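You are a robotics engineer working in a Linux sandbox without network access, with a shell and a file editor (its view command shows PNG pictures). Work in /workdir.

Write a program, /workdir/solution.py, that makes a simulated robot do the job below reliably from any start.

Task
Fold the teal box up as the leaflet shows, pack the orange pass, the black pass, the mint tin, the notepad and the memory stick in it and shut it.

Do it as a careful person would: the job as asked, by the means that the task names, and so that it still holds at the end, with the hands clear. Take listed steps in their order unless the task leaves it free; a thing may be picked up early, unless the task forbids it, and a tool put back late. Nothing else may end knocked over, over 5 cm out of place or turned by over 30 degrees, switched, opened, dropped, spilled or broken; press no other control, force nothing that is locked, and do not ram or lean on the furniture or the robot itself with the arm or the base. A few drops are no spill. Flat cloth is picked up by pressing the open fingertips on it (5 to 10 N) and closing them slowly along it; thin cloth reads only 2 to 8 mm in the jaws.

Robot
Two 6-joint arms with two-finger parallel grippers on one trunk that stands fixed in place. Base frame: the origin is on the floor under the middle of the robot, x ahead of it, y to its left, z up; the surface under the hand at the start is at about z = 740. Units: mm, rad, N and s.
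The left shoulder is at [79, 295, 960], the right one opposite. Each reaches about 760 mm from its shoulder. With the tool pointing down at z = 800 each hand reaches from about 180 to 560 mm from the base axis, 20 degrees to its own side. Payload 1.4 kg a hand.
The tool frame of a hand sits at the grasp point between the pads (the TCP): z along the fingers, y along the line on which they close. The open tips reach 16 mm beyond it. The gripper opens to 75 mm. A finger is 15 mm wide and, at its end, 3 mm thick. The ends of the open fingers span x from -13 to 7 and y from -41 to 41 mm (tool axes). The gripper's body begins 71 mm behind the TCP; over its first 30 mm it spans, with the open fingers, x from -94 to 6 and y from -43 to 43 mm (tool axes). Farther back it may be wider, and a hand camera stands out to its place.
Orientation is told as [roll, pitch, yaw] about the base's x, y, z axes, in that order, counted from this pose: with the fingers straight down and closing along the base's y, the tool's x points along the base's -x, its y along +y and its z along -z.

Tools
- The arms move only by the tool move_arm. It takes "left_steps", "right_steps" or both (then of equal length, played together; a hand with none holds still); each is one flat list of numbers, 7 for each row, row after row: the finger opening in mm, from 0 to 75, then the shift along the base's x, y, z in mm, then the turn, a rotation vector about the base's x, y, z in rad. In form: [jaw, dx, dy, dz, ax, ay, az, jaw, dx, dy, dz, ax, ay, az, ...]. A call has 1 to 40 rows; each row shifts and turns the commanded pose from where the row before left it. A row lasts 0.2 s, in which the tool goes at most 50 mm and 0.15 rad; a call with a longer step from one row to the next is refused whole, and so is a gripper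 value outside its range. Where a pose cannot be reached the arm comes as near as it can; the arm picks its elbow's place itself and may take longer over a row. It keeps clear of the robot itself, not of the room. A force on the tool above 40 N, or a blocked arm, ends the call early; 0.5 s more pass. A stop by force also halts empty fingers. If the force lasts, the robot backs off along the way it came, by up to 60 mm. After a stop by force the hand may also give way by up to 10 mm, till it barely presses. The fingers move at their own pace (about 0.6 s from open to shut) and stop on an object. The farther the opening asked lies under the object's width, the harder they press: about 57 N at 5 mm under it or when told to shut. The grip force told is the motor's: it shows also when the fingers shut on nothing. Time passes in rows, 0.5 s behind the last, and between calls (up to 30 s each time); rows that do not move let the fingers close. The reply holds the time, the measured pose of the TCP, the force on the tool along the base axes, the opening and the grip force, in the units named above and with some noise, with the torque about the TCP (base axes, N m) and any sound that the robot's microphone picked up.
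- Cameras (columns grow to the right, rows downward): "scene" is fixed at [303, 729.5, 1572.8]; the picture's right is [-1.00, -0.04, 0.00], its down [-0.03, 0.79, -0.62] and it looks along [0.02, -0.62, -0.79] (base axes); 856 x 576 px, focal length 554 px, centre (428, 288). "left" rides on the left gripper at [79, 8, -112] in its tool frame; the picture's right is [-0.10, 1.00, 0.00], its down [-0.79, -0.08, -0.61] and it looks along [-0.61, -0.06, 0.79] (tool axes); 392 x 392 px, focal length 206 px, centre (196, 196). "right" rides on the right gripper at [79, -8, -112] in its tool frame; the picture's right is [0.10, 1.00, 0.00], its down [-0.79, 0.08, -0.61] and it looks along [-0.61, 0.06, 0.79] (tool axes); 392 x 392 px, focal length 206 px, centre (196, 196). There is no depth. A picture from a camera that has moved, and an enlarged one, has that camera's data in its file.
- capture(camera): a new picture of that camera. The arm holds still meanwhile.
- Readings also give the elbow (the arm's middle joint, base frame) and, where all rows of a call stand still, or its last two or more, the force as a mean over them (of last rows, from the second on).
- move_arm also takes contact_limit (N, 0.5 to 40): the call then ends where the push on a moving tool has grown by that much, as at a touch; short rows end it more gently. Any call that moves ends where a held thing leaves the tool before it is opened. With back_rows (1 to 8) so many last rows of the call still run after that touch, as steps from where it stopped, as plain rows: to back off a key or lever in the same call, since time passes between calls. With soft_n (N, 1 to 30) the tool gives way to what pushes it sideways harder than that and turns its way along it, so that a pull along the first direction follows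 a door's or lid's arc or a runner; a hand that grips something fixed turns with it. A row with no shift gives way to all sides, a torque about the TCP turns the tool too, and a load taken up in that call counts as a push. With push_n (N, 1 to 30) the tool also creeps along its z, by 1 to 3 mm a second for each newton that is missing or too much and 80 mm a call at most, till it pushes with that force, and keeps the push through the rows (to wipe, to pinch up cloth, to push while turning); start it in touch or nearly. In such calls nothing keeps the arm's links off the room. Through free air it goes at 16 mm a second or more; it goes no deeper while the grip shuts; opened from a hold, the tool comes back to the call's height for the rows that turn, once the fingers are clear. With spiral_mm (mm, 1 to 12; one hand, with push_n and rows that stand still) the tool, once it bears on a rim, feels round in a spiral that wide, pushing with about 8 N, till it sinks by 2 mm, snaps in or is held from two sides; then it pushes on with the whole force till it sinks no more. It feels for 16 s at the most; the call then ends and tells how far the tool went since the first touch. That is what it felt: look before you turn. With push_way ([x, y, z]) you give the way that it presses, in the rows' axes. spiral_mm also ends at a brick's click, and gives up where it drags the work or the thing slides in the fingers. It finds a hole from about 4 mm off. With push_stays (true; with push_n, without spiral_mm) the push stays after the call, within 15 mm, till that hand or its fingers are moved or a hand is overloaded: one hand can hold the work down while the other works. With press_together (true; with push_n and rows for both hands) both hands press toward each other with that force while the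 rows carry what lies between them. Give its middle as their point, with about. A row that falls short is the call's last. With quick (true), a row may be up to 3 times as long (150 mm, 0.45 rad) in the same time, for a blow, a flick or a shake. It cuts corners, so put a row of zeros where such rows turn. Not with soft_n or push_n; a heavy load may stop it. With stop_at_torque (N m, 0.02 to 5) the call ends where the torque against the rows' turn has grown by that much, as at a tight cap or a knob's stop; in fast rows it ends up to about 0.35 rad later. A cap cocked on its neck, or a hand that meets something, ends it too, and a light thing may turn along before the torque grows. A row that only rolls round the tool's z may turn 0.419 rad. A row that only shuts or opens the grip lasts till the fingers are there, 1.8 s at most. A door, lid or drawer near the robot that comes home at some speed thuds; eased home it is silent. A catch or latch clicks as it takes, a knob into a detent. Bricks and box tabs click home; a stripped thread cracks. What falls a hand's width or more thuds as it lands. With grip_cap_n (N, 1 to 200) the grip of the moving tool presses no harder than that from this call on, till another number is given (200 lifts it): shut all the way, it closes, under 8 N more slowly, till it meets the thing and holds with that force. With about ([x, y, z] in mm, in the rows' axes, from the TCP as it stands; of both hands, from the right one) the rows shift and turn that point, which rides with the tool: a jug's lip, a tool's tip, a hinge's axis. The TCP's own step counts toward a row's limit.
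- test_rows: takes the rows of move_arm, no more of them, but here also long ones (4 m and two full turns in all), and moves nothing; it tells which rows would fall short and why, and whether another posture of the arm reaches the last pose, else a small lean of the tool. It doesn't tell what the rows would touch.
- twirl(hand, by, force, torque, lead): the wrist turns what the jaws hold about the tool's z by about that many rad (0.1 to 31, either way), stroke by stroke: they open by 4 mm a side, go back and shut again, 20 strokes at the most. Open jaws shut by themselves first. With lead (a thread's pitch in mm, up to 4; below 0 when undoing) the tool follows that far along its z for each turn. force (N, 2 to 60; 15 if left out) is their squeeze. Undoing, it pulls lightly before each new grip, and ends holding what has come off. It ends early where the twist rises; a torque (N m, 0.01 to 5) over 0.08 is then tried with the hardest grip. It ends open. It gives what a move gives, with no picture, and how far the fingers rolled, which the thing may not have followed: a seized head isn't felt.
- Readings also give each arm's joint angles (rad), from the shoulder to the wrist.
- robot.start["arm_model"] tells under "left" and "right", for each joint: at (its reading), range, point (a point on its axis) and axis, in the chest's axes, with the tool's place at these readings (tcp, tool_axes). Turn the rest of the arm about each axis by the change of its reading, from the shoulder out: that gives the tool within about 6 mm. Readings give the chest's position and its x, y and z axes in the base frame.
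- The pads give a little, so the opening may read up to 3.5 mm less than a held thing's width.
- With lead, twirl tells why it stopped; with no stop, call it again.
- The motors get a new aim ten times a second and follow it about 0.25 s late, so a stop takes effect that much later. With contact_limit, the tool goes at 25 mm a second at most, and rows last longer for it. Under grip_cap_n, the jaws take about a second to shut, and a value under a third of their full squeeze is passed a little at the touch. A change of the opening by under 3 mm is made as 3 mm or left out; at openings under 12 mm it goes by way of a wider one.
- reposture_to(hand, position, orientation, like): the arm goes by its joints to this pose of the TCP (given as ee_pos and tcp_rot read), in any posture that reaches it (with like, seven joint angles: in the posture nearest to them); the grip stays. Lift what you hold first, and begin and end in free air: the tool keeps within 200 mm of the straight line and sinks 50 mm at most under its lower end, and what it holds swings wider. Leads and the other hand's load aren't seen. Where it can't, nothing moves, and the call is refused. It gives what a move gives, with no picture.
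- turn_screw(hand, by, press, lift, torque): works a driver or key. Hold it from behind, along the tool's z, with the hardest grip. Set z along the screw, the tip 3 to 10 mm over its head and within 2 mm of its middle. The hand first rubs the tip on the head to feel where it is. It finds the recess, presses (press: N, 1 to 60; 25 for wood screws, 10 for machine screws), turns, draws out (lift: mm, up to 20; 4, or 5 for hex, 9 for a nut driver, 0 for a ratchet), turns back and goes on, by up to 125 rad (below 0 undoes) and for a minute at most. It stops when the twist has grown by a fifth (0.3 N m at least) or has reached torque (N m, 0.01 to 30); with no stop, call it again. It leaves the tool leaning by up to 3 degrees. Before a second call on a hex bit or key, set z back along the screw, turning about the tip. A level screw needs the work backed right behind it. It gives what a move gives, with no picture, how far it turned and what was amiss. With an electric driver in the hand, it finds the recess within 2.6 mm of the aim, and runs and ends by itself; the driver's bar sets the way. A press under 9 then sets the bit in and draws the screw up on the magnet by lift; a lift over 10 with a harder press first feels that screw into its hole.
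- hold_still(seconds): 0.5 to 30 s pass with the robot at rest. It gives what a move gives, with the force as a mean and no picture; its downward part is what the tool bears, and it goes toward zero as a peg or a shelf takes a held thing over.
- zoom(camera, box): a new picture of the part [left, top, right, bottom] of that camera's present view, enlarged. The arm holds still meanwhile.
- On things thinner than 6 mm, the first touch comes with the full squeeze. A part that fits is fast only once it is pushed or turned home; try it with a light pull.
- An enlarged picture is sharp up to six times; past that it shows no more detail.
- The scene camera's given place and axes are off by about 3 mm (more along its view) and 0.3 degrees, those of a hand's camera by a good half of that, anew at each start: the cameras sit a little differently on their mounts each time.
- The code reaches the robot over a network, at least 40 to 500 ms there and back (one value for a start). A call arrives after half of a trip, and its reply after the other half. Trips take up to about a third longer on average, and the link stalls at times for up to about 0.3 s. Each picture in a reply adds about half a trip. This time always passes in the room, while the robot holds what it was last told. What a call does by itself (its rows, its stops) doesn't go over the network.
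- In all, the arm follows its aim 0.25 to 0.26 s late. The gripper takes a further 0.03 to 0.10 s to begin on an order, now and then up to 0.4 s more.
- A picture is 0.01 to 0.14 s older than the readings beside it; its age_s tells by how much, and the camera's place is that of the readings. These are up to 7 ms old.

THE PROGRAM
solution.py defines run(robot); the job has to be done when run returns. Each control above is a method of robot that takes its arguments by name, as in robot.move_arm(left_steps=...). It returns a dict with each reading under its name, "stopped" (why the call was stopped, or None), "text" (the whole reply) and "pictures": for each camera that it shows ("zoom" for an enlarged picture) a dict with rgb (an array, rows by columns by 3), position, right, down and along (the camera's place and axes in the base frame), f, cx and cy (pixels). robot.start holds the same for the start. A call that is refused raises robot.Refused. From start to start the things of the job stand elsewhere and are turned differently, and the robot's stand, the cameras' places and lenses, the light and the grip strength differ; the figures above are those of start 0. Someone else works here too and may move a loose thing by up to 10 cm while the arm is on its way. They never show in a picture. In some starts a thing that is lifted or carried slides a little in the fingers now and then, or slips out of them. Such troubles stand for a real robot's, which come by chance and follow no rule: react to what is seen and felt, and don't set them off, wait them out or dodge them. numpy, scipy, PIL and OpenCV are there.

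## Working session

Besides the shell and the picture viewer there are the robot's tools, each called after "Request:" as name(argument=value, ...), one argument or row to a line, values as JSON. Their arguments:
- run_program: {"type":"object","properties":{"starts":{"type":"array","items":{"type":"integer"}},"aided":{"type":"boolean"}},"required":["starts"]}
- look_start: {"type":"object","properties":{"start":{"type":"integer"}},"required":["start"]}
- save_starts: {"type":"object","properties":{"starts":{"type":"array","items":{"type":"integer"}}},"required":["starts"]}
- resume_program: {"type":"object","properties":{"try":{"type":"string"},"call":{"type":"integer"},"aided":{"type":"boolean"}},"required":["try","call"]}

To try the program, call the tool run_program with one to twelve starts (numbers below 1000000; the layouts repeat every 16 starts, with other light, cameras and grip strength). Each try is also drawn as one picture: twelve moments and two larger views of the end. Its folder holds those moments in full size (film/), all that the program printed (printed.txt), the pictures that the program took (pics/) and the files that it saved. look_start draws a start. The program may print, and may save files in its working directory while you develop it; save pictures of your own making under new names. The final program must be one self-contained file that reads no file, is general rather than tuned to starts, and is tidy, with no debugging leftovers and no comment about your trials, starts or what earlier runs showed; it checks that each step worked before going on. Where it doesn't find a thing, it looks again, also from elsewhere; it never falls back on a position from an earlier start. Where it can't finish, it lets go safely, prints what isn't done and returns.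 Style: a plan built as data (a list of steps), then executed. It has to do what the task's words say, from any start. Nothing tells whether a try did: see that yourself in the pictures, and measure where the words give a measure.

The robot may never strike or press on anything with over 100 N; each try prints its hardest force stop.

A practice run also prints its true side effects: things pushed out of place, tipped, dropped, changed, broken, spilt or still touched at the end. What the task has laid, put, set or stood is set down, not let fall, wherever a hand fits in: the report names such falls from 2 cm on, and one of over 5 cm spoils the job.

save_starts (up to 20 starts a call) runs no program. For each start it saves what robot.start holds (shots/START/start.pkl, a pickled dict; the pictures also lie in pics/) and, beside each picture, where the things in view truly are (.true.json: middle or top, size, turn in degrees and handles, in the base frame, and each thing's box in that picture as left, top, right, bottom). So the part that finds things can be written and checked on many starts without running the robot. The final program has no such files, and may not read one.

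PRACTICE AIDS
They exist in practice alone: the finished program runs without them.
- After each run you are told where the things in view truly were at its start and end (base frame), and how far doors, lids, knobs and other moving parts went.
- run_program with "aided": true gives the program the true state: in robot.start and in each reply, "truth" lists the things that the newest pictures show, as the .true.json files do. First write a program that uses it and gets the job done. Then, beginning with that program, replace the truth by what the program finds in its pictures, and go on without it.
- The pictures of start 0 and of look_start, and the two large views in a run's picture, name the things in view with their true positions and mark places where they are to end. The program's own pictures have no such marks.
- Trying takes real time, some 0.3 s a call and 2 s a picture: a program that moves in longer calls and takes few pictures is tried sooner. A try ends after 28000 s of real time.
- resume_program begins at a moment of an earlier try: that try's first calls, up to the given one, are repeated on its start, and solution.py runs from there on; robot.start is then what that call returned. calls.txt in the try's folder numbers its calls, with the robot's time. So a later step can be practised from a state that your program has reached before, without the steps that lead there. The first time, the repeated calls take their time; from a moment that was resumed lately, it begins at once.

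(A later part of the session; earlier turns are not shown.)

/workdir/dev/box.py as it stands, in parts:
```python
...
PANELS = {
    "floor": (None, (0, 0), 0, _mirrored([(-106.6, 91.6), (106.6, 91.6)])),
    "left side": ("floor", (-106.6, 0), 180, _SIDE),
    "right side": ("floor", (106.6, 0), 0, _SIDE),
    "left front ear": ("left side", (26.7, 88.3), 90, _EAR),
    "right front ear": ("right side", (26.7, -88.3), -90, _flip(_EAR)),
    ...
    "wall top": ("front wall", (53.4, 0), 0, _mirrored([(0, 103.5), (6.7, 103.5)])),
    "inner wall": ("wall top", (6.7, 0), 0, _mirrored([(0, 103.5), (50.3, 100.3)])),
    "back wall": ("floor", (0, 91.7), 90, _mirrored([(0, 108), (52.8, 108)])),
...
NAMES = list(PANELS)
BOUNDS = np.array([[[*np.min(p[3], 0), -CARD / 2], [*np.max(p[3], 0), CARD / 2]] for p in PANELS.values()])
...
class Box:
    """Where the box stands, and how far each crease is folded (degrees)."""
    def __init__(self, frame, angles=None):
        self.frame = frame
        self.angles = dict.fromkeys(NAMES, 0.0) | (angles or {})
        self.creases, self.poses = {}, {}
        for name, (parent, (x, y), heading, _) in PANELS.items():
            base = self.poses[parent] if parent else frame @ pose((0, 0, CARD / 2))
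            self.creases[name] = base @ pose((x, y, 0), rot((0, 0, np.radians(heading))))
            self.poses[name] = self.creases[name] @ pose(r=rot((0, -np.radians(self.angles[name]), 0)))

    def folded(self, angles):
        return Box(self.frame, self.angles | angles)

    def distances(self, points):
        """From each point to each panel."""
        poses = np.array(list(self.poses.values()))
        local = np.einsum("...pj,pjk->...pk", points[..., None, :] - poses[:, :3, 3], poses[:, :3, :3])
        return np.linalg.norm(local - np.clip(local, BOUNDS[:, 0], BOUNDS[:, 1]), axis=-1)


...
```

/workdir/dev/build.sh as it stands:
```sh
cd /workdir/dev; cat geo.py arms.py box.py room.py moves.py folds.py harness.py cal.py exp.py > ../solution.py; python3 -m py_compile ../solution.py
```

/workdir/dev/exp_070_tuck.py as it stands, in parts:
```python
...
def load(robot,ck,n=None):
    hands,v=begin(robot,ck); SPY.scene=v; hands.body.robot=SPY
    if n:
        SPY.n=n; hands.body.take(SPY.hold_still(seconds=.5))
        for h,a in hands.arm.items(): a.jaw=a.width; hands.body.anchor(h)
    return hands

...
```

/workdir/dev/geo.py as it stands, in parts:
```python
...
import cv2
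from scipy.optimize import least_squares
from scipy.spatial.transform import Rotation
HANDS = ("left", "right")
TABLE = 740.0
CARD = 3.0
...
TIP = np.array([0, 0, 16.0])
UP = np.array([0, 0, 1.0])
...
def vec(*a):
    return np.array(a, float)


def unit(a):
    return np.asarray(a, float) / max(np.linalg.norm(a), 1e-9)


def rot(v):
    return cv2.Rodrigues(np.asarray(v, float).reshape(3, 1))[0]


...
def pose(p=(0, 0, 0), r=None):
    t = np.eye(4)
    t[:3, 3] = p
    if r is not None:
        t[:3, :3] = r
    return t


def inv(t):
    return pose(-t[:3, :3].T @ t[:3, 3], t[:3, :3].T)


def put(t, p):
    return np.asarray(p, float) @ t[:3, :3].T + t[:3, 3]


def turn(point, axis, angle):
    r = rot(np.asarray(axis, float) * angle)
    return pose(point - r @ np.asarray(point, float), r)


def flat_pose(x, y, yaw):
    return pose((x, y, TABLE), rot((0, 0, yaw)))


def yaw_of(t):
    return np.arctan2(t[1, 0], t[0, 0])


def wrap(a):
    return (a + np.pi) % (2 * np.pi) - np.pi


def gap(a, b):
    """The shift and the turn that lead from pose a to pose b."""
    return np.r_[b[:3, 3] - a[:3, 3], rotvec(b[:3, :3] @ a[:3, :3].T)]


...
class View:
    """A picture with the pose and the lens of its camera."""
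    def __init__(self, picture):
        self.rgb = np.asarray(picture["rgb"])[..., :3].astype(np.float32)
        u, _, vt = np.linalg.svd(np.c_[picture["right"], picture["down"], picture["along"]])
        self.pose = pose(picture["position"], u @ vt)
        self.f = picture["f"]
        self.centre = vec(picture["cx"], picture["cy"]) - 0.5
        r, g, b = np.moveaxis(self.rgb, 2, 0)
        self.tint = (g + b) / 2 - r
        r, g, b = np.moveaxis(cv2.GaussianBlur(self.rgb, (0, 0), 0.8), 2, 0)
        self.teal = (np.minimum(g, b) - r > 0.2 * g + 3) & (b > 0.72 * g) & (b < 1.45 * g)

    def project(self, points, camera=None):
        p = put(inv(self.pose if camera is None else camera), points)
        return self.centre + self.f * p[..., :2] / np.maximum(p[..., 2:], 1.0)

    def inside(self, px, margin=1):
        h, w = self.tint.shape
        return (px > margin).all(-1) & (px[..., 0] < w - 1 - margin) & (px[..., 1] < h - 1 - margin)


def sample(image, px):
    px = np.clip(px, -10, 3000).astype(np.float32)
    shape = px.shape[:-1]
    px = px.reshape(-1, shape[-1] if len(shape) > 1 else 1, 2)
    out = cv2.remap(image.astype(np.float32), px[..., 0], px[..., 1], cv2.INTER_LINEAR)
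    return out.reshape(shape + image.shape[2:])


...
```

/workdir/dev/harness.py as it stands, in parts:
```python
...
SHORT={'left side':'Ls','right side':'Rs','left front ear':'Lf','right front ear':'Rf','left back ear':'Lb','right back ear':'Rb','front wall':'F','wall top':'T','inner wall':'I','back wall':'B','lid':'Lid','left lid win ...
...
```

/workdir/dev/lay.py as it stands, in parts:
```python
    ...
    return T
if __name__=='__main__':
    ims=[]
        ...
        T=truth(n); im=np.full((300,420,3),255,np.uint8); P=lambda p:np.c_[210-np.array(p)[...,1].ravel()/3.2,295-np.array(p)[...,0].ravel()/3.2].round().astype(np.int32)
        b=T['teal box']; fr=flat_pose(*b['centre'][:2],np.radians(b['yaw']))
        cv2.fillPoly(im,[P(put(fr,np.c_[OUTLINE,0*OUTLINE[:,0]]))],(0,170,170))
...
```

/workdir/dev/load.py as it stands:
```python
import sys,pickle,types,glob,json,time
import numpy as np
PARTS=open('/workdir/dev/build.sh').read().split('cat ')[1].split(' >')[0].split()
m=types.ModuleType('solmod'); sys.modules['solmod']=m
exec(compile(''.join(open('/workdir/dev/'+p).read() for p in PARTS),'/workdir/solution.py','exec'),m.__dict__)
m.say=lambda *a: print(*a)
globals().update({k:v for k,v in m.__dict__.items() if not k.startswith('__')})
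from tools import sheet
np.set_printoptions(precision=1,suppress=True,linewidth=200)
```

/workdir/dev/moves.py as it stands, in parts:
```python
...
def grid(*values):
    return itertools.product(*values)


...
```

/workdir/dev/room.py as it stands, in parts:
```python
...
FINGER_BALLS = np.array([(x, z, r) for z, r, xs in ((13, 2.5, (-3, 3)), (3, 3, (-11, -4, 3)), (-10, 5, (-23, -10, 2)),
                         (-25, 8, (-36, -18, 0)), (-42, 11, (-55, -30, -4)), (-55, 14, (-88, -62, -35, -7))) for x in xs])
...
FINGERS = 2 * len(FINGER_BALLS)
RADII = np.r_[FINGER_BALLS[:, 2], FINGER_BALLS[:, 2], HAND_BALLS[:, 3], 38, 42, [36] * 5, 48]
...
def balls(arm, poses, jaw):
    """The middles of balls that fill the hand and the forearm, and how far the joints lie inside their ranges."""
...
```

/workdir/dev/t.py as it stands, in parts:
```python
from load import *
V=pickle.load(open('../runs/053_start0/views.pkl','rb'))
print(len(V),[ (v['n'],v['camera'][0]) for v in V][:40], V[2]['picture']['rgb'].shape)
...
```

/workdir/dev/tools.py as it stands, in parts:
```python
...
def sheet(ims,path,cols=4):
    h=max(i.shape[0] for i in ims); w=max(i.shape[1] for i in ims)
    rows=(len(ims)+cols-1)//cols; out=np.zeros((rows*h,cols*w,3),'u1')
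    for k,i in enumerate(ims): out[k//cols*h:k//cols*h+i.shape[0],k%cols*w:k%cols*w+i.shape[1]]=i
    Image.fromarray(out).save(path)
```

View /tmp/a.png

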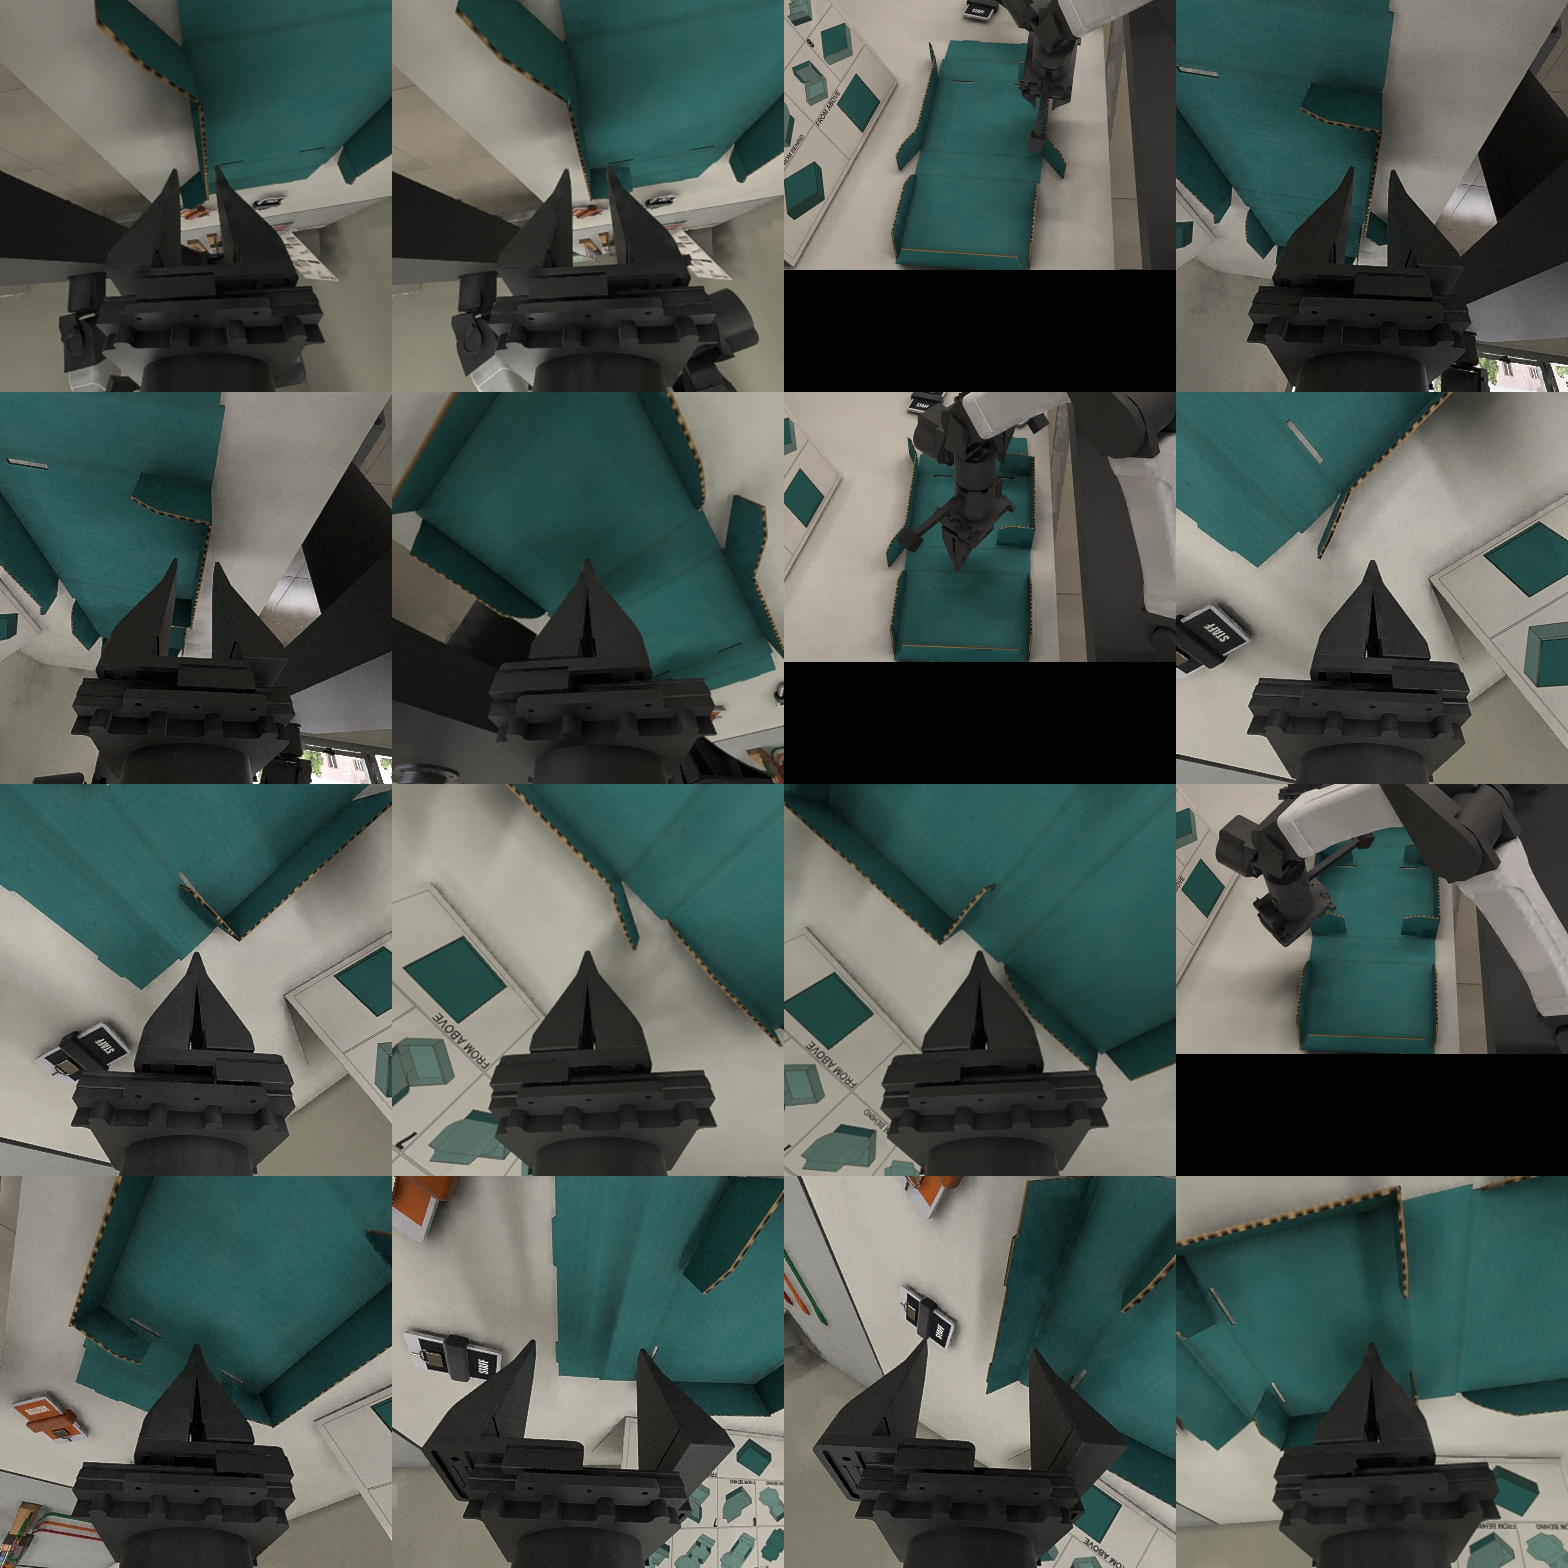

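View /tmp/b.png

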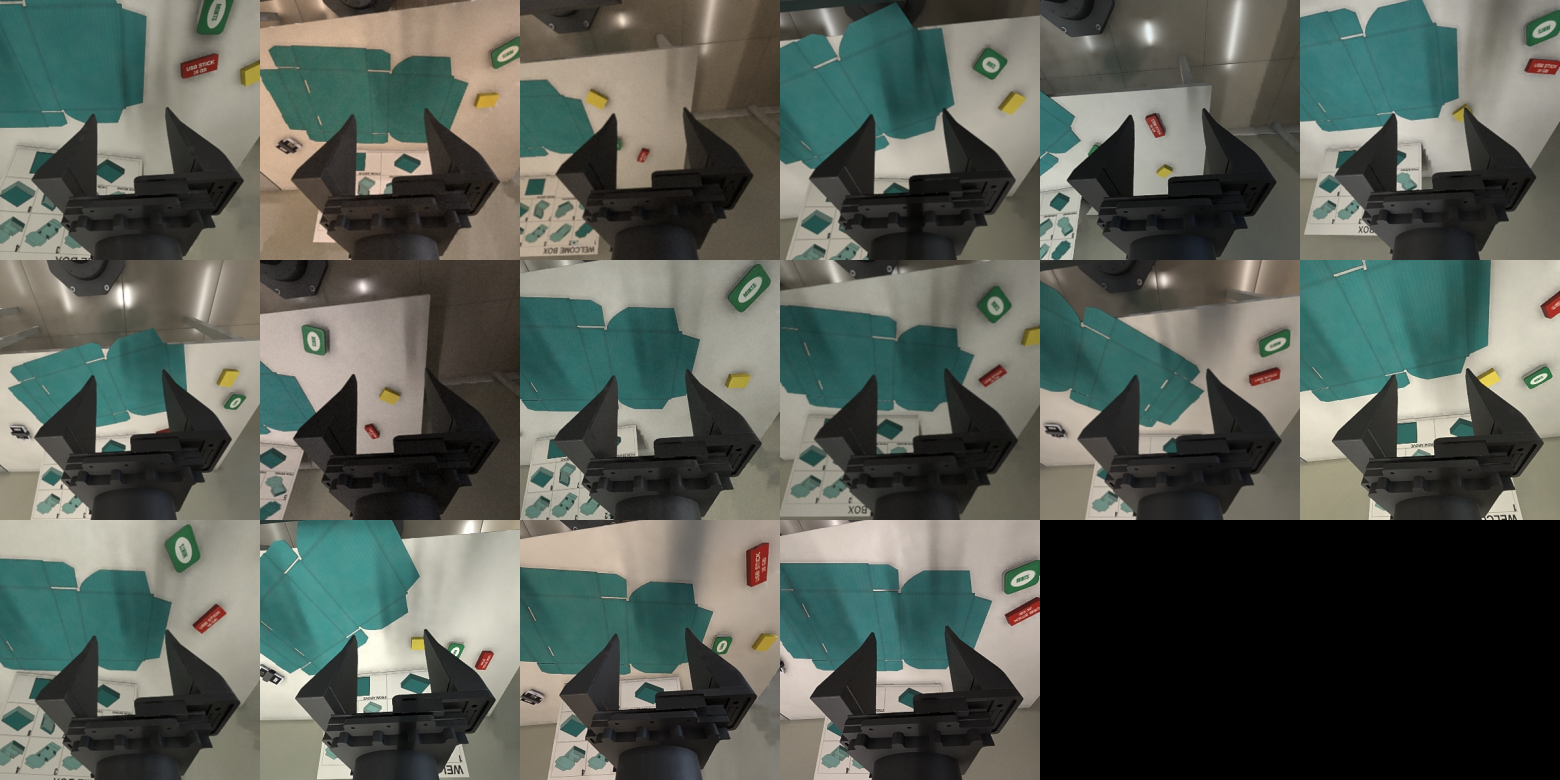

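```bash
cd /workdir; cp -r dev dev_old; cd dev; python - <<'E'
s=open('geo.py').read()
old=s[s.index('        self.rgb = np.asarray'):s.index('    def project')]
new='''        rgb = np.asarray(picture["rgb"])[..., :3].astype(np.float32)
        some = rgb[::4, ::4].reshape(-1, 3) + 1
        white = np.average(some, 0, some.min(1) ** 3 * (some.min(1) > 0.6 * some.max(1)) * (some.max(1) < 250) + 1e-3)
        self.rgb = rgb * (180 / white).astype(np.float32)
        u, _, vt = np.linalg.svd(np.c_[picture["right"], picture["down"], picture["along"]])
        self.pose = pose(picture["position"], u @ vt)
        self.f = picture["f"]
        self.centre = vec(picture["cx"], picture["cy"]) - 0.5
        r, g, b = cv2.split(self.rgb)
        self.tint = (g + b) / 2 - r
        r, g, b = cv2.split(cv2.GaussianBlur(self.rgb, (0, 0), 0.8))
        self.teal = ((np.minimum(g, b) - r > 0.25 * g + 3) & (b > 0.8 * g) & (b < 1.35 * g)).astype(np.float32)
        self.red, self.warmth = r, r / (g + b + 12)
        self.hidden = np.zeros(r.shape, np.float32)

'''
s=s.replace(old,new).replace('cv2.remap(image.astype(np.float32),','cv2.remap(image.astype(np.float32, copy=False),')
open('geo.py','w').write(s)
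E
cat > eyes.py <<'E'

# ---------------------------------------------------------------- seeing the box in any state

def edge_marks(spacing=6.0):
    """Points on the panels' edges: the panel, the point and the outward normal in its axes, and whether the edge is cut."""
    flat, marks = Box(np.eye(4)), []
    for k, (name, (parent, _, _, outline)) in enumerate(PANELS.items()):
        children = [j for j, panel in enumerate(PANELS.values()) if panel[0] == name]
        corners = np.c_[outline, np.zeros(len(outline))]
        for a, b in zip(corners, np.roll(corners, -1, 0)):
            length, out = np.linalg.norm(b - a), np.cross(UP, unit(b - a))
            for p in a + np.outer(np.linspace(4, length - 4, int(length / spacing)), unit(b - a)):
                shared = (flat.distances(put(flat.poses[name], p))[children] < 0.1).any()
                on_tab = name == "inner wall" and p[0] > 50 and 38 < abs(p[1]) < 79
                if length > 8 and not shared and not on_tab:
                    marks.append((k, p, out, parent is None or p[0] > 0.01))
    return [np.array(column) for column in zip(*marks)]


def lineage(name):
    return [name] + lineage(PANELS[name][0]) if name else []


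MARK_PANEL, MARK_POINT, MARK_OUT, MARK_CUT = edge_marks()
CARRIES = np.array([[crease in lineage(name) for crease in NAMES[1:]] for name in NAMES])
CORNERS = np.array([np.resize([(x, y, z) for x, y in panel[3] for z in (-1, 1)], (16, 3)) for panel in PANELS.values()])


def silhouette(box, view, camera, scale=1):
    mask = np.zeros(view.teal[::scale, ::scale].shape, np.uint8)
    corners = put(inv(camera), CORNERS @ np.swapaxes(box.stack[:, :3, :3], 1, 2) + box.stack[:, None, :3, 3])
    px = (view.project(corners, np.eye(4)) * 16 / scale).astype(np.int32)
    for polygon in px[corners[..., 2].min(1) > 5]:
        cv2.fillConvexPoly(mask, cv2.convexHull(polygon), 1, shift=4)
    return mask


def in_sight(box, points, own, eye):
    """Whether the eye sees each point past all panels but its own."""
    local = np.einsum("npj,pjk->npk", np.r_[points, [eye]][:, None] - box.stack[:, :3, 3], box.stack[:, :3, :3])
    start, way = local[:-1], local[-1] - local[:-1]
    t = -start[..., 2] / np.where(np.abs(way[..., 2]) < 1e-6, 1e-6, way[..., 2])
    hit = start[..., :2] + t[..., None] * way[..., :2]
    blocked = (t > 0) & (t < 1) & ((hit > BOUNDS[:, 0, :2]) & (hit < BOUNDS[:, 1, :2])).all(-1)
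    blocked[np.arange(len(points)), own] = False
    return ~blocked.any(1)


class Edges:
    """The box's edge marks as one camera sees them."""

    def __init__(self, box, view, camera):
        r = box.stack[MARK_PANEL, :3, :3]
        self.box, self.view, self.camera = box, view, camera
        self.points = np.einsum("njk,nk->nj", r, MARK_POINT) + box.stack[MARK_PANEL, :3, 3]
        self.out, self.normal = np.einsum("njk,nk->nj", r, MARK_OUT), r[..., 2]
        self.ray = unit(camera[:3, 3] - self.points)
        self.px = view.project(self.points, camera)
        self.seen = view.inside(self.px, 5) & (sample(view.hidden, self.px) < 0.1)
        rims = np.flatnonzero(self.seen & MARK_CUT & (self.points[:, 2] > TABLE + 9) & (dot(self.out, self.ray) > 0.45))
        self.rims = rims[in_sight(box, self.points[rims], MARK_PANEL[rims], camera[:3, 3])]

    def match(self, reach):
        """Finds the outline and the brown rims near where they should be: marks, points, pixels, normals, marks looked for."""
        view, along = self.view, np.cross(self.normal, self.out)
        tangent = view.project(self.points + along, self.camera) - self.px
        n = unit(tangent[:, ::-1] * (1, -1))
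        across = unit(np.cross(along, self.ray))
        size = dot(view.project(self.points + across, self.camera) - self.px, n)
        mask = silhouette(self.box, view, self.camera)
        behind, before = (sample(mask, self.px + side * n * (3 + 2 * np.abs(size))[:, None]) for side in (-1, 1))
        side = np.where(behind > before, 1, -1)
        n, across = n * side[:, None], across * (side * np.sign(size))[:, None]
        outline = np.flatnonzero(self.seen & (np.abs(behind - before) > 0.9) & (~MARK_CUT | (dot(across, self.out) > 0.1))
                                 & (sample(mask, self.px + n * (1.5 + 1.2 * np.abs(size))[:, None]) < 0.5))
        rims = self.rims[(behind * before)[self.rims] > 0.9]
        face = np.where(MARK_CUT[:, None], self.normal * np.sign(dot(self.normal, self.ray))[:, None], across)
        i, ends = teal_ends(view, self.px[outline] + n[outline] * np.abs(size[outline, None]), n[outline], reach)
        j, lines = brown_lines(view, self.px[rims], n[rims], tangent[rims], reach)
        marks = np.r_[outline[i], rims[j]]
        points = np.r_[(self.points + face * CARD / 2)[outline[i]], self.points[rims[j]]]
        return marks, points, np.r_[ends, lines], n[marks], np.r_[outline, rims]


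def teal_ends(view, px, n, reach):
    """Where the teal gives way to something lighter along each normal: which were found, and their pixels."""
    steps = np.arange(-reach - 4, reach + 4.01, 0.5)
    lines = px[:, None] + steps[:, None] * n[:, None]
    tint, teal, red, shown = (sliding_window_view(values, 17, 1) for values in (
        sample(view.tint, lines), sample(view.teal, lines) > 0.5, sample(view.red, lines), view.inside(lines) & (sample(view.hidden, lines) < 0.5)))
    ends = (teal[..., 3:9].all(-1) & ~teal[..., 9:].any(-1) & shown.all(-1) & (red[..., 14:].mean(-1) > 1.6 * red[..., 1:5].mean(-1) + 8))
    found = np.flatnonzero(ends.any(1))
    k = np.where(ends, np.abs(steps[8:-8]), np.inf)[found].argmin(1)
    high, low = tint[found, k, 1:5].mean(1, keepdims=True), tint[found, k, 14:].mean(1, keepdims=True).clip(0)
    share = np.clip((tint[found, k, 3:14] - low) / np.maximum(high - low, 1), 0, 1).sum(1)
    return found, px[found] + n[found] * (steps[k + 3] - 0.25 + 0.5 * share)[:, None]


def brown_lines(view, px, n, tangent, reach):
    """Where a brown line on teal crosses each normal: which were found, and their pixels."""
    steps = np.arange(-reach - 3, reach + 3.01, 0.5)
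    lines = px[:, None] + steps[:, None] * n[:, None]
    ridge = sliding_window_view(np.mean([sample(view.ridge, lines + mm * tangent[:, None]) for mm in (-3, -1, 1, 3)], 0), 13, 1)
    k = (ridge[..., 3:10].mean(-1) * (1 - 0.3 * np.abs(steps[6:-6]) / reach)).argmax(1)
    ridge = ridge[np.arange(len(k)), k]
    found = np.flatnonzero((ridge[:, 4:9].max(1) > 0.08) & (k > 0) & (k < len(steps) - 13))
    middle = (ridge[found] ** 2 @ np.arange(13) / 2) / (ridge[found] ** 2).sum(1)
    return found, px[found] + n[found] * (steps[k[found]] + middle)[:, None]


def prepare(view, arms):
    """Marks in a picture where the arms may be, and what speaks for and against the box."""
    for centres in arms:
        local = put(inv(view.pose), centres)
        for part in PARTS:
            part = [k for k in part if local[k, 2] > 20]
            if part:
                cloud = local[part, None] + (RADII[part] + 4 + local[part, 2] / 80)[:, None, None] * SPIKES
                cv2.fillConvexPoly(view.hidden, cv2.convexHull(view.project(cloud.reshape(-1, 3), np.eye(4)).astype(np.int32)), 1)
    kernel = cv2.getStructuringElement(cv2.MORPH_ELLIPSE, (11, 11))
    solid = cv2.morphologyEx(view.teal, cv2.MORPH_CLOSE, kernel)
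    view.ridge = cv2.morphologyEx(view.warmth, cv2.MORPH_TOPHAT, kernel) * solid
    view.near_ridge = cv2.GaussianBlur(cv2.dilate(np.clip(view.ridge / 0.12 - 0.4, 0, 1), np.ones((5, 5))), (0, 0), 2)
    view.vote = (solid - (1 - solid) * (1 - view.hidden) * np.clip(view.red / 50 - 0.4, 0, 1))[::2, ::2].copy()


SPIKES = unit(np.array([p for p in grid(*[(-1, 0, 1)] * 3) if any(p)], float))
_F = len(FINGER_BALLS)
PARTS = [range(_F), range(_F, FINGERS), range(FINGERS, FINGERS + 12), range(FINGERS + 12, FINGERS + 16), range(FINGERS + 16, FINGERS + 20),
         range(FINGERS + 20, FINGERS + 22), range(FINGERS + 21, FINGERS + 28)]


def likeness(box, views):
    """How well a state of the box explains the pictures (about mm2 of card)."""
    total = 0.0
    for view in views:
        edges = Edges(box, view, view.pose)
        total += (view.vote * silhouette(box, view, view.pose, 2)).sum() * view.grain
        total += 40 * (sample(view.near_ridge, edges.px[edges.rims]) - 0.3).sum()
    return total


def varied(box, change):
    """The box with its place, its yaw and its angles changed (mm and degrees)."""
    frame = flat_pose(*(box.frame[:2, 3] + change[:2]), yaw_of(box.frame) + np.radians(change[2]))
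    return Box(frame, {name: box.angles[name] + d for name, d in zip(NAMES[1:], change[3:])})


def search(box, views, ranges):
    """The state near a given one that looks most like the pictures, trying some angles over their whole ranges."""
    for view in views:
        view.grain = (2 * np.linalg.norm(view.pose[:3, 3] - box.frame[:3, 3]) / view.f) ** 2
    best = (likeness(box, views), box)
    better = lambda states: max([best] + [(likeness(state, views), state) for state in states], key=lambda b: b[0])
    for step in (8, 3):
        for _ in range(20):
            last, best = best, better(varied(best[1], side * step * way) for way in np.eye(3, 17) * [[1], [1], [0.3]] for side in (-1, 1))
            if best is last:
                break
        for names, (low, high) in ranges.items():
            names = np.atleast_1d(names)
            best = better(best[1].folded(dict.fromkeys(names, angle / len(names))) for angle in np.arange(low, high + 1, 3 + step / 2))
    return best[1]


def fit(start, expected, spread, views):
    """Fits the box, and small errors of the cameras, to the edges. Returns the box, its spreads, the cameras, and the marks sought and found."""
    loose = np.concatenate([spread, *[view.spread for view in views]])
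    x = np.zeros(len(loose))
    x[:17] = np.r_[start.frame[:2, 3] - expected.frame[:2, 3], np.degrees(wrap(yaw_of(start.frame) - yaw_of(expected.frame))),
                   [start.angles[name] - expected.angles[name] for name in NAMES[1:]]]
    for reach in (9, 6, 4, 3):
        box = varied(expected, x[:17])
        creases = np.array([box.creases[name] for name in NAMES[1:]])
        rows, offs, found, sought = [], [], [], []
        for k, view in enumerate(views):
            own = slice(17 + 6 * k, 23 + 6 * k)
            camera = pose(x[own][:3]) @ turn(view.pivot, x[own][3:], 1) @ view.pose
            marks, points, px, n, wanted = Edges(box, view, camera).match(reach)
            local = put(inv(camera), points)
            pull = np.c_[n, -dot(n, local[:, :2]) / local[:, 2]] * view.f / local[:, 2:] @ camera[:3, :3].T
            row = np.zeros((len(marks), len(x)))
            row[:, :3] = np.c_[pull[:, :2], np.radians(np.cross(points - box.frame[:3, 3], pull)[:, 2])]
            row[:, 3:17] = np.radians(dot(np.cross(points[:, None] - creases[:, :3, 3], creases[:, :3, 1]), pull[:, None])) * CARRIES[MARK_PANEL[marks]]
            row[:, own] = np.c_[pull, np.cross(points - view.pivot, pull)]
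            noise = np.hypot(0.5, 0.5 * view.f / local[:, 2])
            rows.append(row / noise[:, None])
            offs.append(dot(px - view.project(points, camera), n) / noise)
            found.append(marks)
            sought.append(wanted)
        rows, offs, found, sought = map(np.concatenate, (rows, offs, found, sought))
        step = np.zeros(len(x))
        for _ in range(4):
            weights = 0.25 / (1 + ((offs - rows @ step) / (reach / 2.5)) ** 2) ** 2
            covariance = np.linalg.inv(rows.T * weights @ rows + np.diag(loose ** -2.0))
            step = covariance @ (rows.T @ (weights * offs) - x / loose ** 2)
        x += step
    good = np.abs(offs - rows @ step) < 2
    count = lambda marks: np.bincount(MARK_PANEL[marks], minlength=len(NAMES))
    return varied(expected, x[:17]), np.sqrt(np.diag(covariance))[:17], x[17:].reshape(-1, 6), count(sought), count(found[good])
E
python - <<'E'
s=open('geo.py').read()
s=s.replace('''    return np.asarray(a, float) / max(np.linalg.norm(a), 1e-9)
''','''    return np.asarray(a, float) / np.maximum(np.linalg.norm(a, axis=-1, keepdims=True), 1e-9)


def dot(a, b):
    return (a * b).sum(-1)
''').replace('from scipy.optimize','from numpy.lib.stride_tricks import sliding_window_view\nfrom scipy.optimize').replace('''    px = np.clip(px, -10, 3000).astype(np.float32)
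    shape = px.shape[:-1]
''','''    px = np.clip(px, -10, 3000).astype(np.float32)
    shape = px.shape[:-1]
    if not px.size:
        return np.zeros(shape + image.shape[2:])
''')
open('geo.py','w').write(s)
s=open('box.py').read()
s=s.replace('''self.angles[name]), 0)))
''','''self.angles[name]), 0)))
        self.stack = np.array(list(self.poses.values()))
''').replace('''        poses = np.array(list(self.poses.values()))
''','').replace('poses[:, :3, 3], poses[:, :3, :3]','self.stack[:, :3, 3], self.stack[:, :3, :3]')
open('box.py','w').write(s)
E
sed -i 's/moves.py/moves.py eyes.py/' build.sh
cat > vt.py <<'E'
from load import *
def true_box(vs):
    T={t['name']:t for v in vs for t in v['truth']}; v=vs[-1]
    ang={n:T['teal box '+n]['now'] for n in NAMES if 'teal box '+n in T}
    box=Box(v['frame'],v['angles']|ang); local=Box(np.eye(4),box.angles)
    A=[local.creases[n][:2,3] for n in ang]; B=[T['teal box '+n]['pivot'][:2] for n in ang]
    if 'teal box' in T: A.append((0,0)); B.append(T['teal box']['centre'][:2])
    A,B=np.array(A),np.array(B); a,b=A-A.mean(0),B-B.mean(0)
    yaw=np.arctan2((a[:,0]*b[:,1]-a[:,1]*b[:,0]).sum(),(a*b).sum())
    return Box(flat_pose(*(B.mean(0)-rot((0,0,yaw))[:2,:2]@A.mean(0)),yaw),box.angles),ang
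n,(h,_)=pickle.load(open('/workdir/runs/053_start0/ck_317.pkl','rb'))
def mkview(v):
    w=View(v['picture']); w.pose=v['pose']
    prepare(w,[balls(h.arm[k],*v['arms'][k])[0] for k in HANDS])
    if v['camera']=='scene': w.spread=vec(3,3,3,.005,.005,.005); w.pivot=w.pose[:3,3]
    else: w.spread=vec(1.5,1.5,1.5,.007,.007,.007); w.pivot=put(v['arms'][v['camera']][0],TIP)
    return w
def groups(run):
    V=pickle.load(open(glob.glob(f'../runs/{run}*')[0]+'/views.pkl','rb')); G=[]
    for v in V:
        if G and v['n']==G[-1][-1]['n']+1: G[-1].append(v)
        else: G.append([v])
    return G
def draw(box,w,c):
    cam=pose(c[:3])@turn(w.pivot,c[3:],1)@w.pose; e=Edges(box,w,cam); marks,points,px,nn,wanted=e.match(3)
    im=np.clip(w.rgb*1.2,0,255).astype('u1'); im[...,2]=np.where(w.hidden>0,np.minimum(im[...,2].astype(int)+70,255),im[...,2])
    for k in wanted:
        if k not in marks: cv2.circle(im,e.px[k].round().astype(int),2,(255,0,0),-1)
    for p in px: cv2.circle(im,p.round().astype(int),1,(255,255,0),-1)
    return cv2.resize(im,(im.shape[1]*392//im.shape[0],392),interpolation=cv2.INTER_AREA)[:,:392] if im.shape[0]==392 else cv2.resize(im,(582,392),interpolation=cv2.INTER_AREA)[:,95:487]
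if __name__=='__main__':
    rng=np.random.default_rng(0); ims=[]
    for run in sys.argv[1].split(','):
      for g in groups(run):
        tb,ang=true_box(g); t=time.time(); views=[mkview(v) for v in g]
        ex=varied(tb,np.r_[rng.normal(0,8,2),rng.normal(0,2.5),np.zeros(14)])
        ch=[k for k in ang if abs(ang[k]-g[0]['angles'][k])>8]
        ex=ex.folded(g[0]['angles'])
        sp=np.r_[20,20,6,[60 if k in ch else 1.5 if abs(ex.angles[k])<3 else 4 for k in NAMES[1:]]]
        s=search(ex,views,{k:(-45 if 'ear' in k else 0,105) for k in ch}); t1=time.time()
        b,sd,cams,so,fo=fit(s,ex,sp,views)
        print(g[0]['n'],''.join(v['camera'][0] for v in g),'%.1f %.1f'%(t1-t,time.time()-t1),f'{fo.sum()}/{so.sum()}',gap(tb.frame,b.frame)[[0,1,5]]*(1,1,57),*[c[:3] for c,v in zip(cams,g) if v['camera']!='scene'],
              *[f'{SHORT[k]}{ang[k]:.0f}:{b.angles[k]-ang[k]:+.0f}({sd[2+NAMES.index(k)]:.0f})' for k in ang if k in ch or abs(b.angles[k]-ang[k])>3])
        if len(sys.argv)>2 and str(g[0]['n']) in sys.argv[2].split(','): ims+=[draw(b,w,c) for w,c in zip(views,cams)]
    if ims: sheet(ims,'/tmp/a.png',3)
E
export OMP_NUM_THREADS=1; python vt.py 053 229,284,315
```

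```text
214 lrs 0.3 0.1 105/306 [1.2 1.1 0.7] [-0.8 -0.2  0.9] [ 0.7  0.2 -0.4]
219 lr 0.1 0.0 154/187 [ 1.3 -5.2  0. ] [-0.3 -0.   0.3] [ 0.3  0.  -0.1]
229 lrs 0.4 0.1 76/336 [-1.1  2.6  0.2] [-0.4 -0.2  0. ] [0.2 0.1 0.2] Ls85:-1(3)
234 lr 0.2 0.0 48/187 [-4.3  0.5  0.5] [ 0. -0.  0.] [ 0.   0.  -0.4]
244 lrs 0.2 0.0 34/359 [-3.4  4.2  0.5] [ 0.1 -0.   0.1] [ 0.   0.3 -0.1] Lb91:-5(4)
252 lrs 0.2 0.0 92/315 [2.1 0.7 0.2] [-1.  -0.2  0.3] [ 0.8  0.5 -0.2]
257 lr 0.1 0.0 82/136 [0.  0.1 0.5] [ 0.4 -0.3 -0.6] [-0.4  0.3 -0.2]
267 lrs 0.2 0.0 100/282 [ 1.4  1.  -0.1] [-0.6  0.3  0.5] [ 0.8 -0.1  1. ]
272 lr 0.1 0.0 80/161 [ 0.1 -1.9  0.3] [ 1.3 -0.4  0.1] [-1.3  0.4  0.1]
284 lrs 0.2 0.1 132/292 [ 0.3 -3.   0.3] [-0.4  0.1 -0.2] [ 0.4  0.  -0.4]
292 lrs 0.2 0.1 67/238 [-8.6 -0.8 -1.6] [-0.1 -0.6  0.3] [ 0.   0.6 -0.6]
297 r 0.0 0.0 52/54 [-3.6 -0.2  0.2] [-0.  -0.  -0.8]
315 lrs 0.2 0.1 146/293 [-7.6 -7.9 -0.6] [-0.3  0.3 -0.6] [0. 0. 0.]
320 lr 0.1 0.0 115/188 [-2.9  0.2  0.4] [ 0.6 -0.1 -0.1] [-0.7  0.2 -1.5] Rs85:+4(2)
329 lrs 0.2 0.0 101/326 [-3.4  3.  -0. ] [ 0.9 -1.2  0.8] [-1.   1.2  0.2] Lb91:+3(2) F4:-4(1) T25:+5(4) I24:+8(4)
334 lr 0.1 0.0 106/197 [ 0.3  0.1 -0.2] [ 0.2 -1.2  0.1] [-0.2  1.1 -0.7]
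358 lrs 0.9 0.1 62/320 [-7.7 -5.8  0.3] [-0.1 -0.  -0.2] [ 0.  -0.1  0. ] F6:+3(25) T42:+53(26) I33:+57(60)
365 lrs 0.3 0.1 59/369 [-3.1  1.3  0.9] [-0.1 -0.1 -0.5] [-0.   0.1 -0. ]
372 lrs 0.3 0.1 56/372 [-4.7  0.   0. ] [-0.2  0.2 -1.3] [ 0.3 -0.2  0.1]
```

View /tmp/a.png

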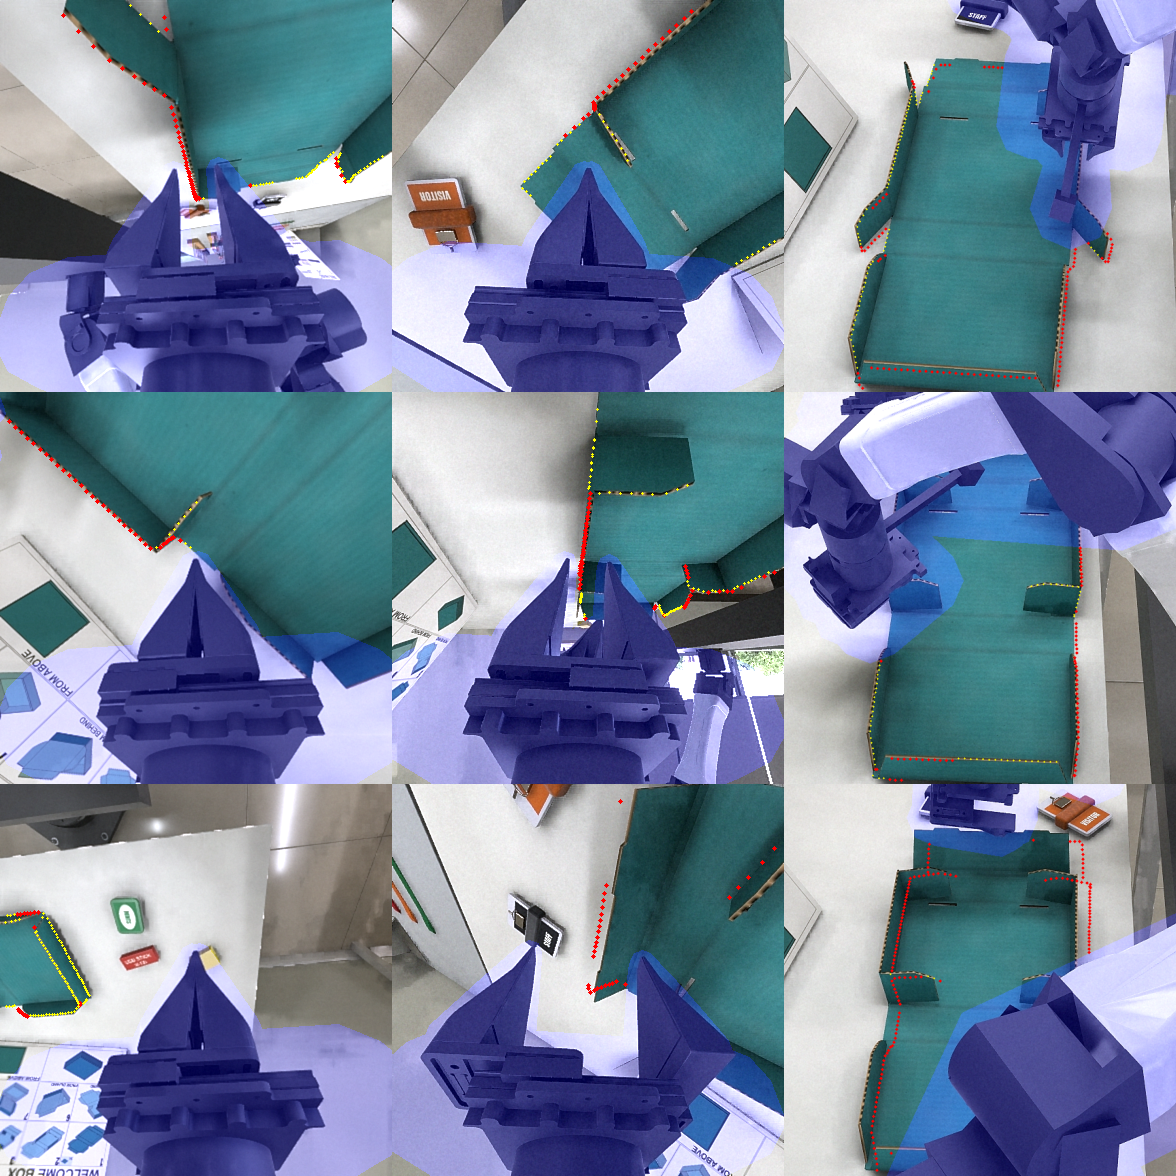

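```bash
cd /workdir/dev; export OMP_NUM_THREADS=1; python - <<'E'
s=open('eyes.py').read()
s=s.replace('''tint, teal, red, shown =''','''tint, teal, warmth, shown =''').replace('sample(view.red, lines), view.inside','sample(view.warmth, lines), view.inside')
s=s.replace('''(teal[..., 3:9].all(-1) & ~teal[..., 9:].any(-1) & shown.all(-1) & (red[..., 14:].mean(-1) > 1.6 * red[..., 1:5].mean(-1) + 8))''','''teal[..., 3:9].all(-1) & ~teal[..., 9:].any(-1) & shown.all(-1) & (warmth[..., 12:].mean(-1) > 0.36)''')
s=s.replace('''        i, ends = teal_ends''','''        reach = round(max(2.5, reach * np.median(np.r_[np.abs(size[outline]), 1])))
        i, ends = teal_ends''')
s=s.replace('for reach in (9, 6, 4, 3):','for reach in (12, 8, 5, 4, 3):').replace('for step in (8, 3):','for step in (10, 4, 2):').replace('(reach / 2.5)','(reach - 1)')
open('eyes.py','w').write(s)
s=open('vt.py').read()
s=s.replace("w.spread=vec(3,3,3,.005,.005,.005); w.pivot=w.pose[:3,3]","w.pivot=w.pose[:3,3].copy(); w.spread=vec(3,3,3,.005,.005,.005)*SC[0]; w.pose=SC[1]@w.pose")
s=s.replace("def mkview","SC=[1,np.eye(4)]\ndef mkview")
s=s.replace("if __name__","""cs=[]
for g in groups('053'):
    if g[-1]['camera']=='scene':
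        tb,_=true_box(g); w=mkview(g[-1]); cs.append(fit(tb,tb,np.r_[.1,.1,.02,[2]*14],[w])[2][0])
c=np.median(cs,0); SC[:]=[.15,pose(c[:3])@turn(w.pivot,c[3:],1)]
if __name__""")
s=s.replace("      for g in groups(run):","      prev=None\n      for g in groups(run):").replace("        ch=[k for k in ang if abs(ang[k]-g[0]['angles'][k])>8]\n        ex=ex.folded(g[0]['angles'])","        prev=prev or tb.angles; ch=[k for k in ang if abs(ang[k]-prev[k])>8]\n        ex=ex.folded(prev); prev=prev|ang")
open('vt.py','w').write(s)
E
python vt.py 053 229,284,315
```

```text
214 lrs 0.2 0.1 113/354 [ 6.5 -9.2  0.1] [-1.9  1.1  2.5] [-0.7  0.   0.1] Fl87:-12(2)
219 lr 0.2 0.0 122/188 [ 0.8 -5.5  0. ] [ 0.3 -0.   0.2] [-0.3  0.  -1.1] Lf-40:+4(3)
229 lrs 0.9 0.1 105/390 [  8.4 -16.8   0.3] [-0.4 -0.4 -0.3] [-0.1  0.1 -0. ] Ls85:-8(2) Lf85:+23(3)
234 lr 0.2 0.0 35/170 [-3.4 -0.8  0.7] [ 0.1  0.2 -0.2] [-0.  -0.2 -1.2]
244 lrs 0.7 0.1 175/385 [ 5.5 -8.3 -0.5] [ 0.3 -0.   0.1] [-1.3  0.7  0.5] Ls85:-7(2) Lf82:+5(2) Lb91:-117(5)
252 lrs 0.3 0.1 49/280 [ 4.6 -2.2 -0.2] [-0.4  0.4  0.2] [-0.2  0.4 -0.4]
257 lr 0.1 0.0 61/131 [ 3.7  4.  -0. ] [-1.8  0.1  1. ] [ 1.8 -0.2  0.2] Rs90:+4(1)
267 lrs 0.6 0.1 126/301 [ 5.9 -9.9  0.2] [-0.5 -0.2  1.7] [0.  0.3 0.1] Rf85:+13(3)
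272 lr 0.2 0.0 76/161 [ 5.  -6.9  1.2] [1.1 0.  0.1] [-1.1 -0.1  1.5] Rw85:-3(2)
284 lrs 0.6 0.1 143/273 [  5.5 -10.    0.3] [-0.1 -0.4  0. ] [-0.3  0.8  2.4] Rb90:-11(1)
292 lrs 0.3 0.1 84/281 [7.4 1.9 0.2] [-1.1 -0.5  1.8] [-0.4  0.7 -0.7]
297 r 0.1 0.0 47/54 [-4.1 -0.4  0.4] [-0.  -0.  -0.9]
315 lrs 0.8 0.1 156/315 [  4.7 -14.7   0.2] [-0.2  0.6 -0.4] [0.3 0.5 0.2] Lf82:-5(2) T31:+45(29) I32:-24(32)
320 lr 0.2 0.0 63/176 [-7.4  0.8  1.1] [ 0.8 -0.4  0.7] [-0.9  0.5  0.3] Lb91:+4(3)
329 lrs 0.4 0.1 76/339 [ 6.4 -9.9  0.1] [-0.2 -0.1 -0.1] [0.  0.1 0.2] F4:-4(1) T25:+6(4) I24:+8(4)
334 lr 0.2 0.0 83/172 [-0.2  0.   0.6] [ 0.6 -1.   0.8] [-0.6  0.9 -2.6] Ls85:+4(1) Rs85:+4(2) Lb91:+3(2) Rb89:+6(2) I24:+4(3)
358 lrs 0.8 0.1 98/312 [6.2 2.9 0.1] [ 0.   0.1 -0.2] [-0.   0.8  0.1] T42:-2(41) I33:+6(44)
365 lrs 0.4 0.1 118/368 [6.5 0.1 0.1] [-0.1 -0.1 -0.8] [-1.1  1.4  0.9] Rf84:+4(1) Lb91:+3(2)
372 lrs 0.3 0.1 117/364 [ 5.8  0.4 -0. ] [-0.3 -0.1 -0.3] [-0.6  1.1 -0. ] Rf84:+3(1) Rb89:-4(2)
```

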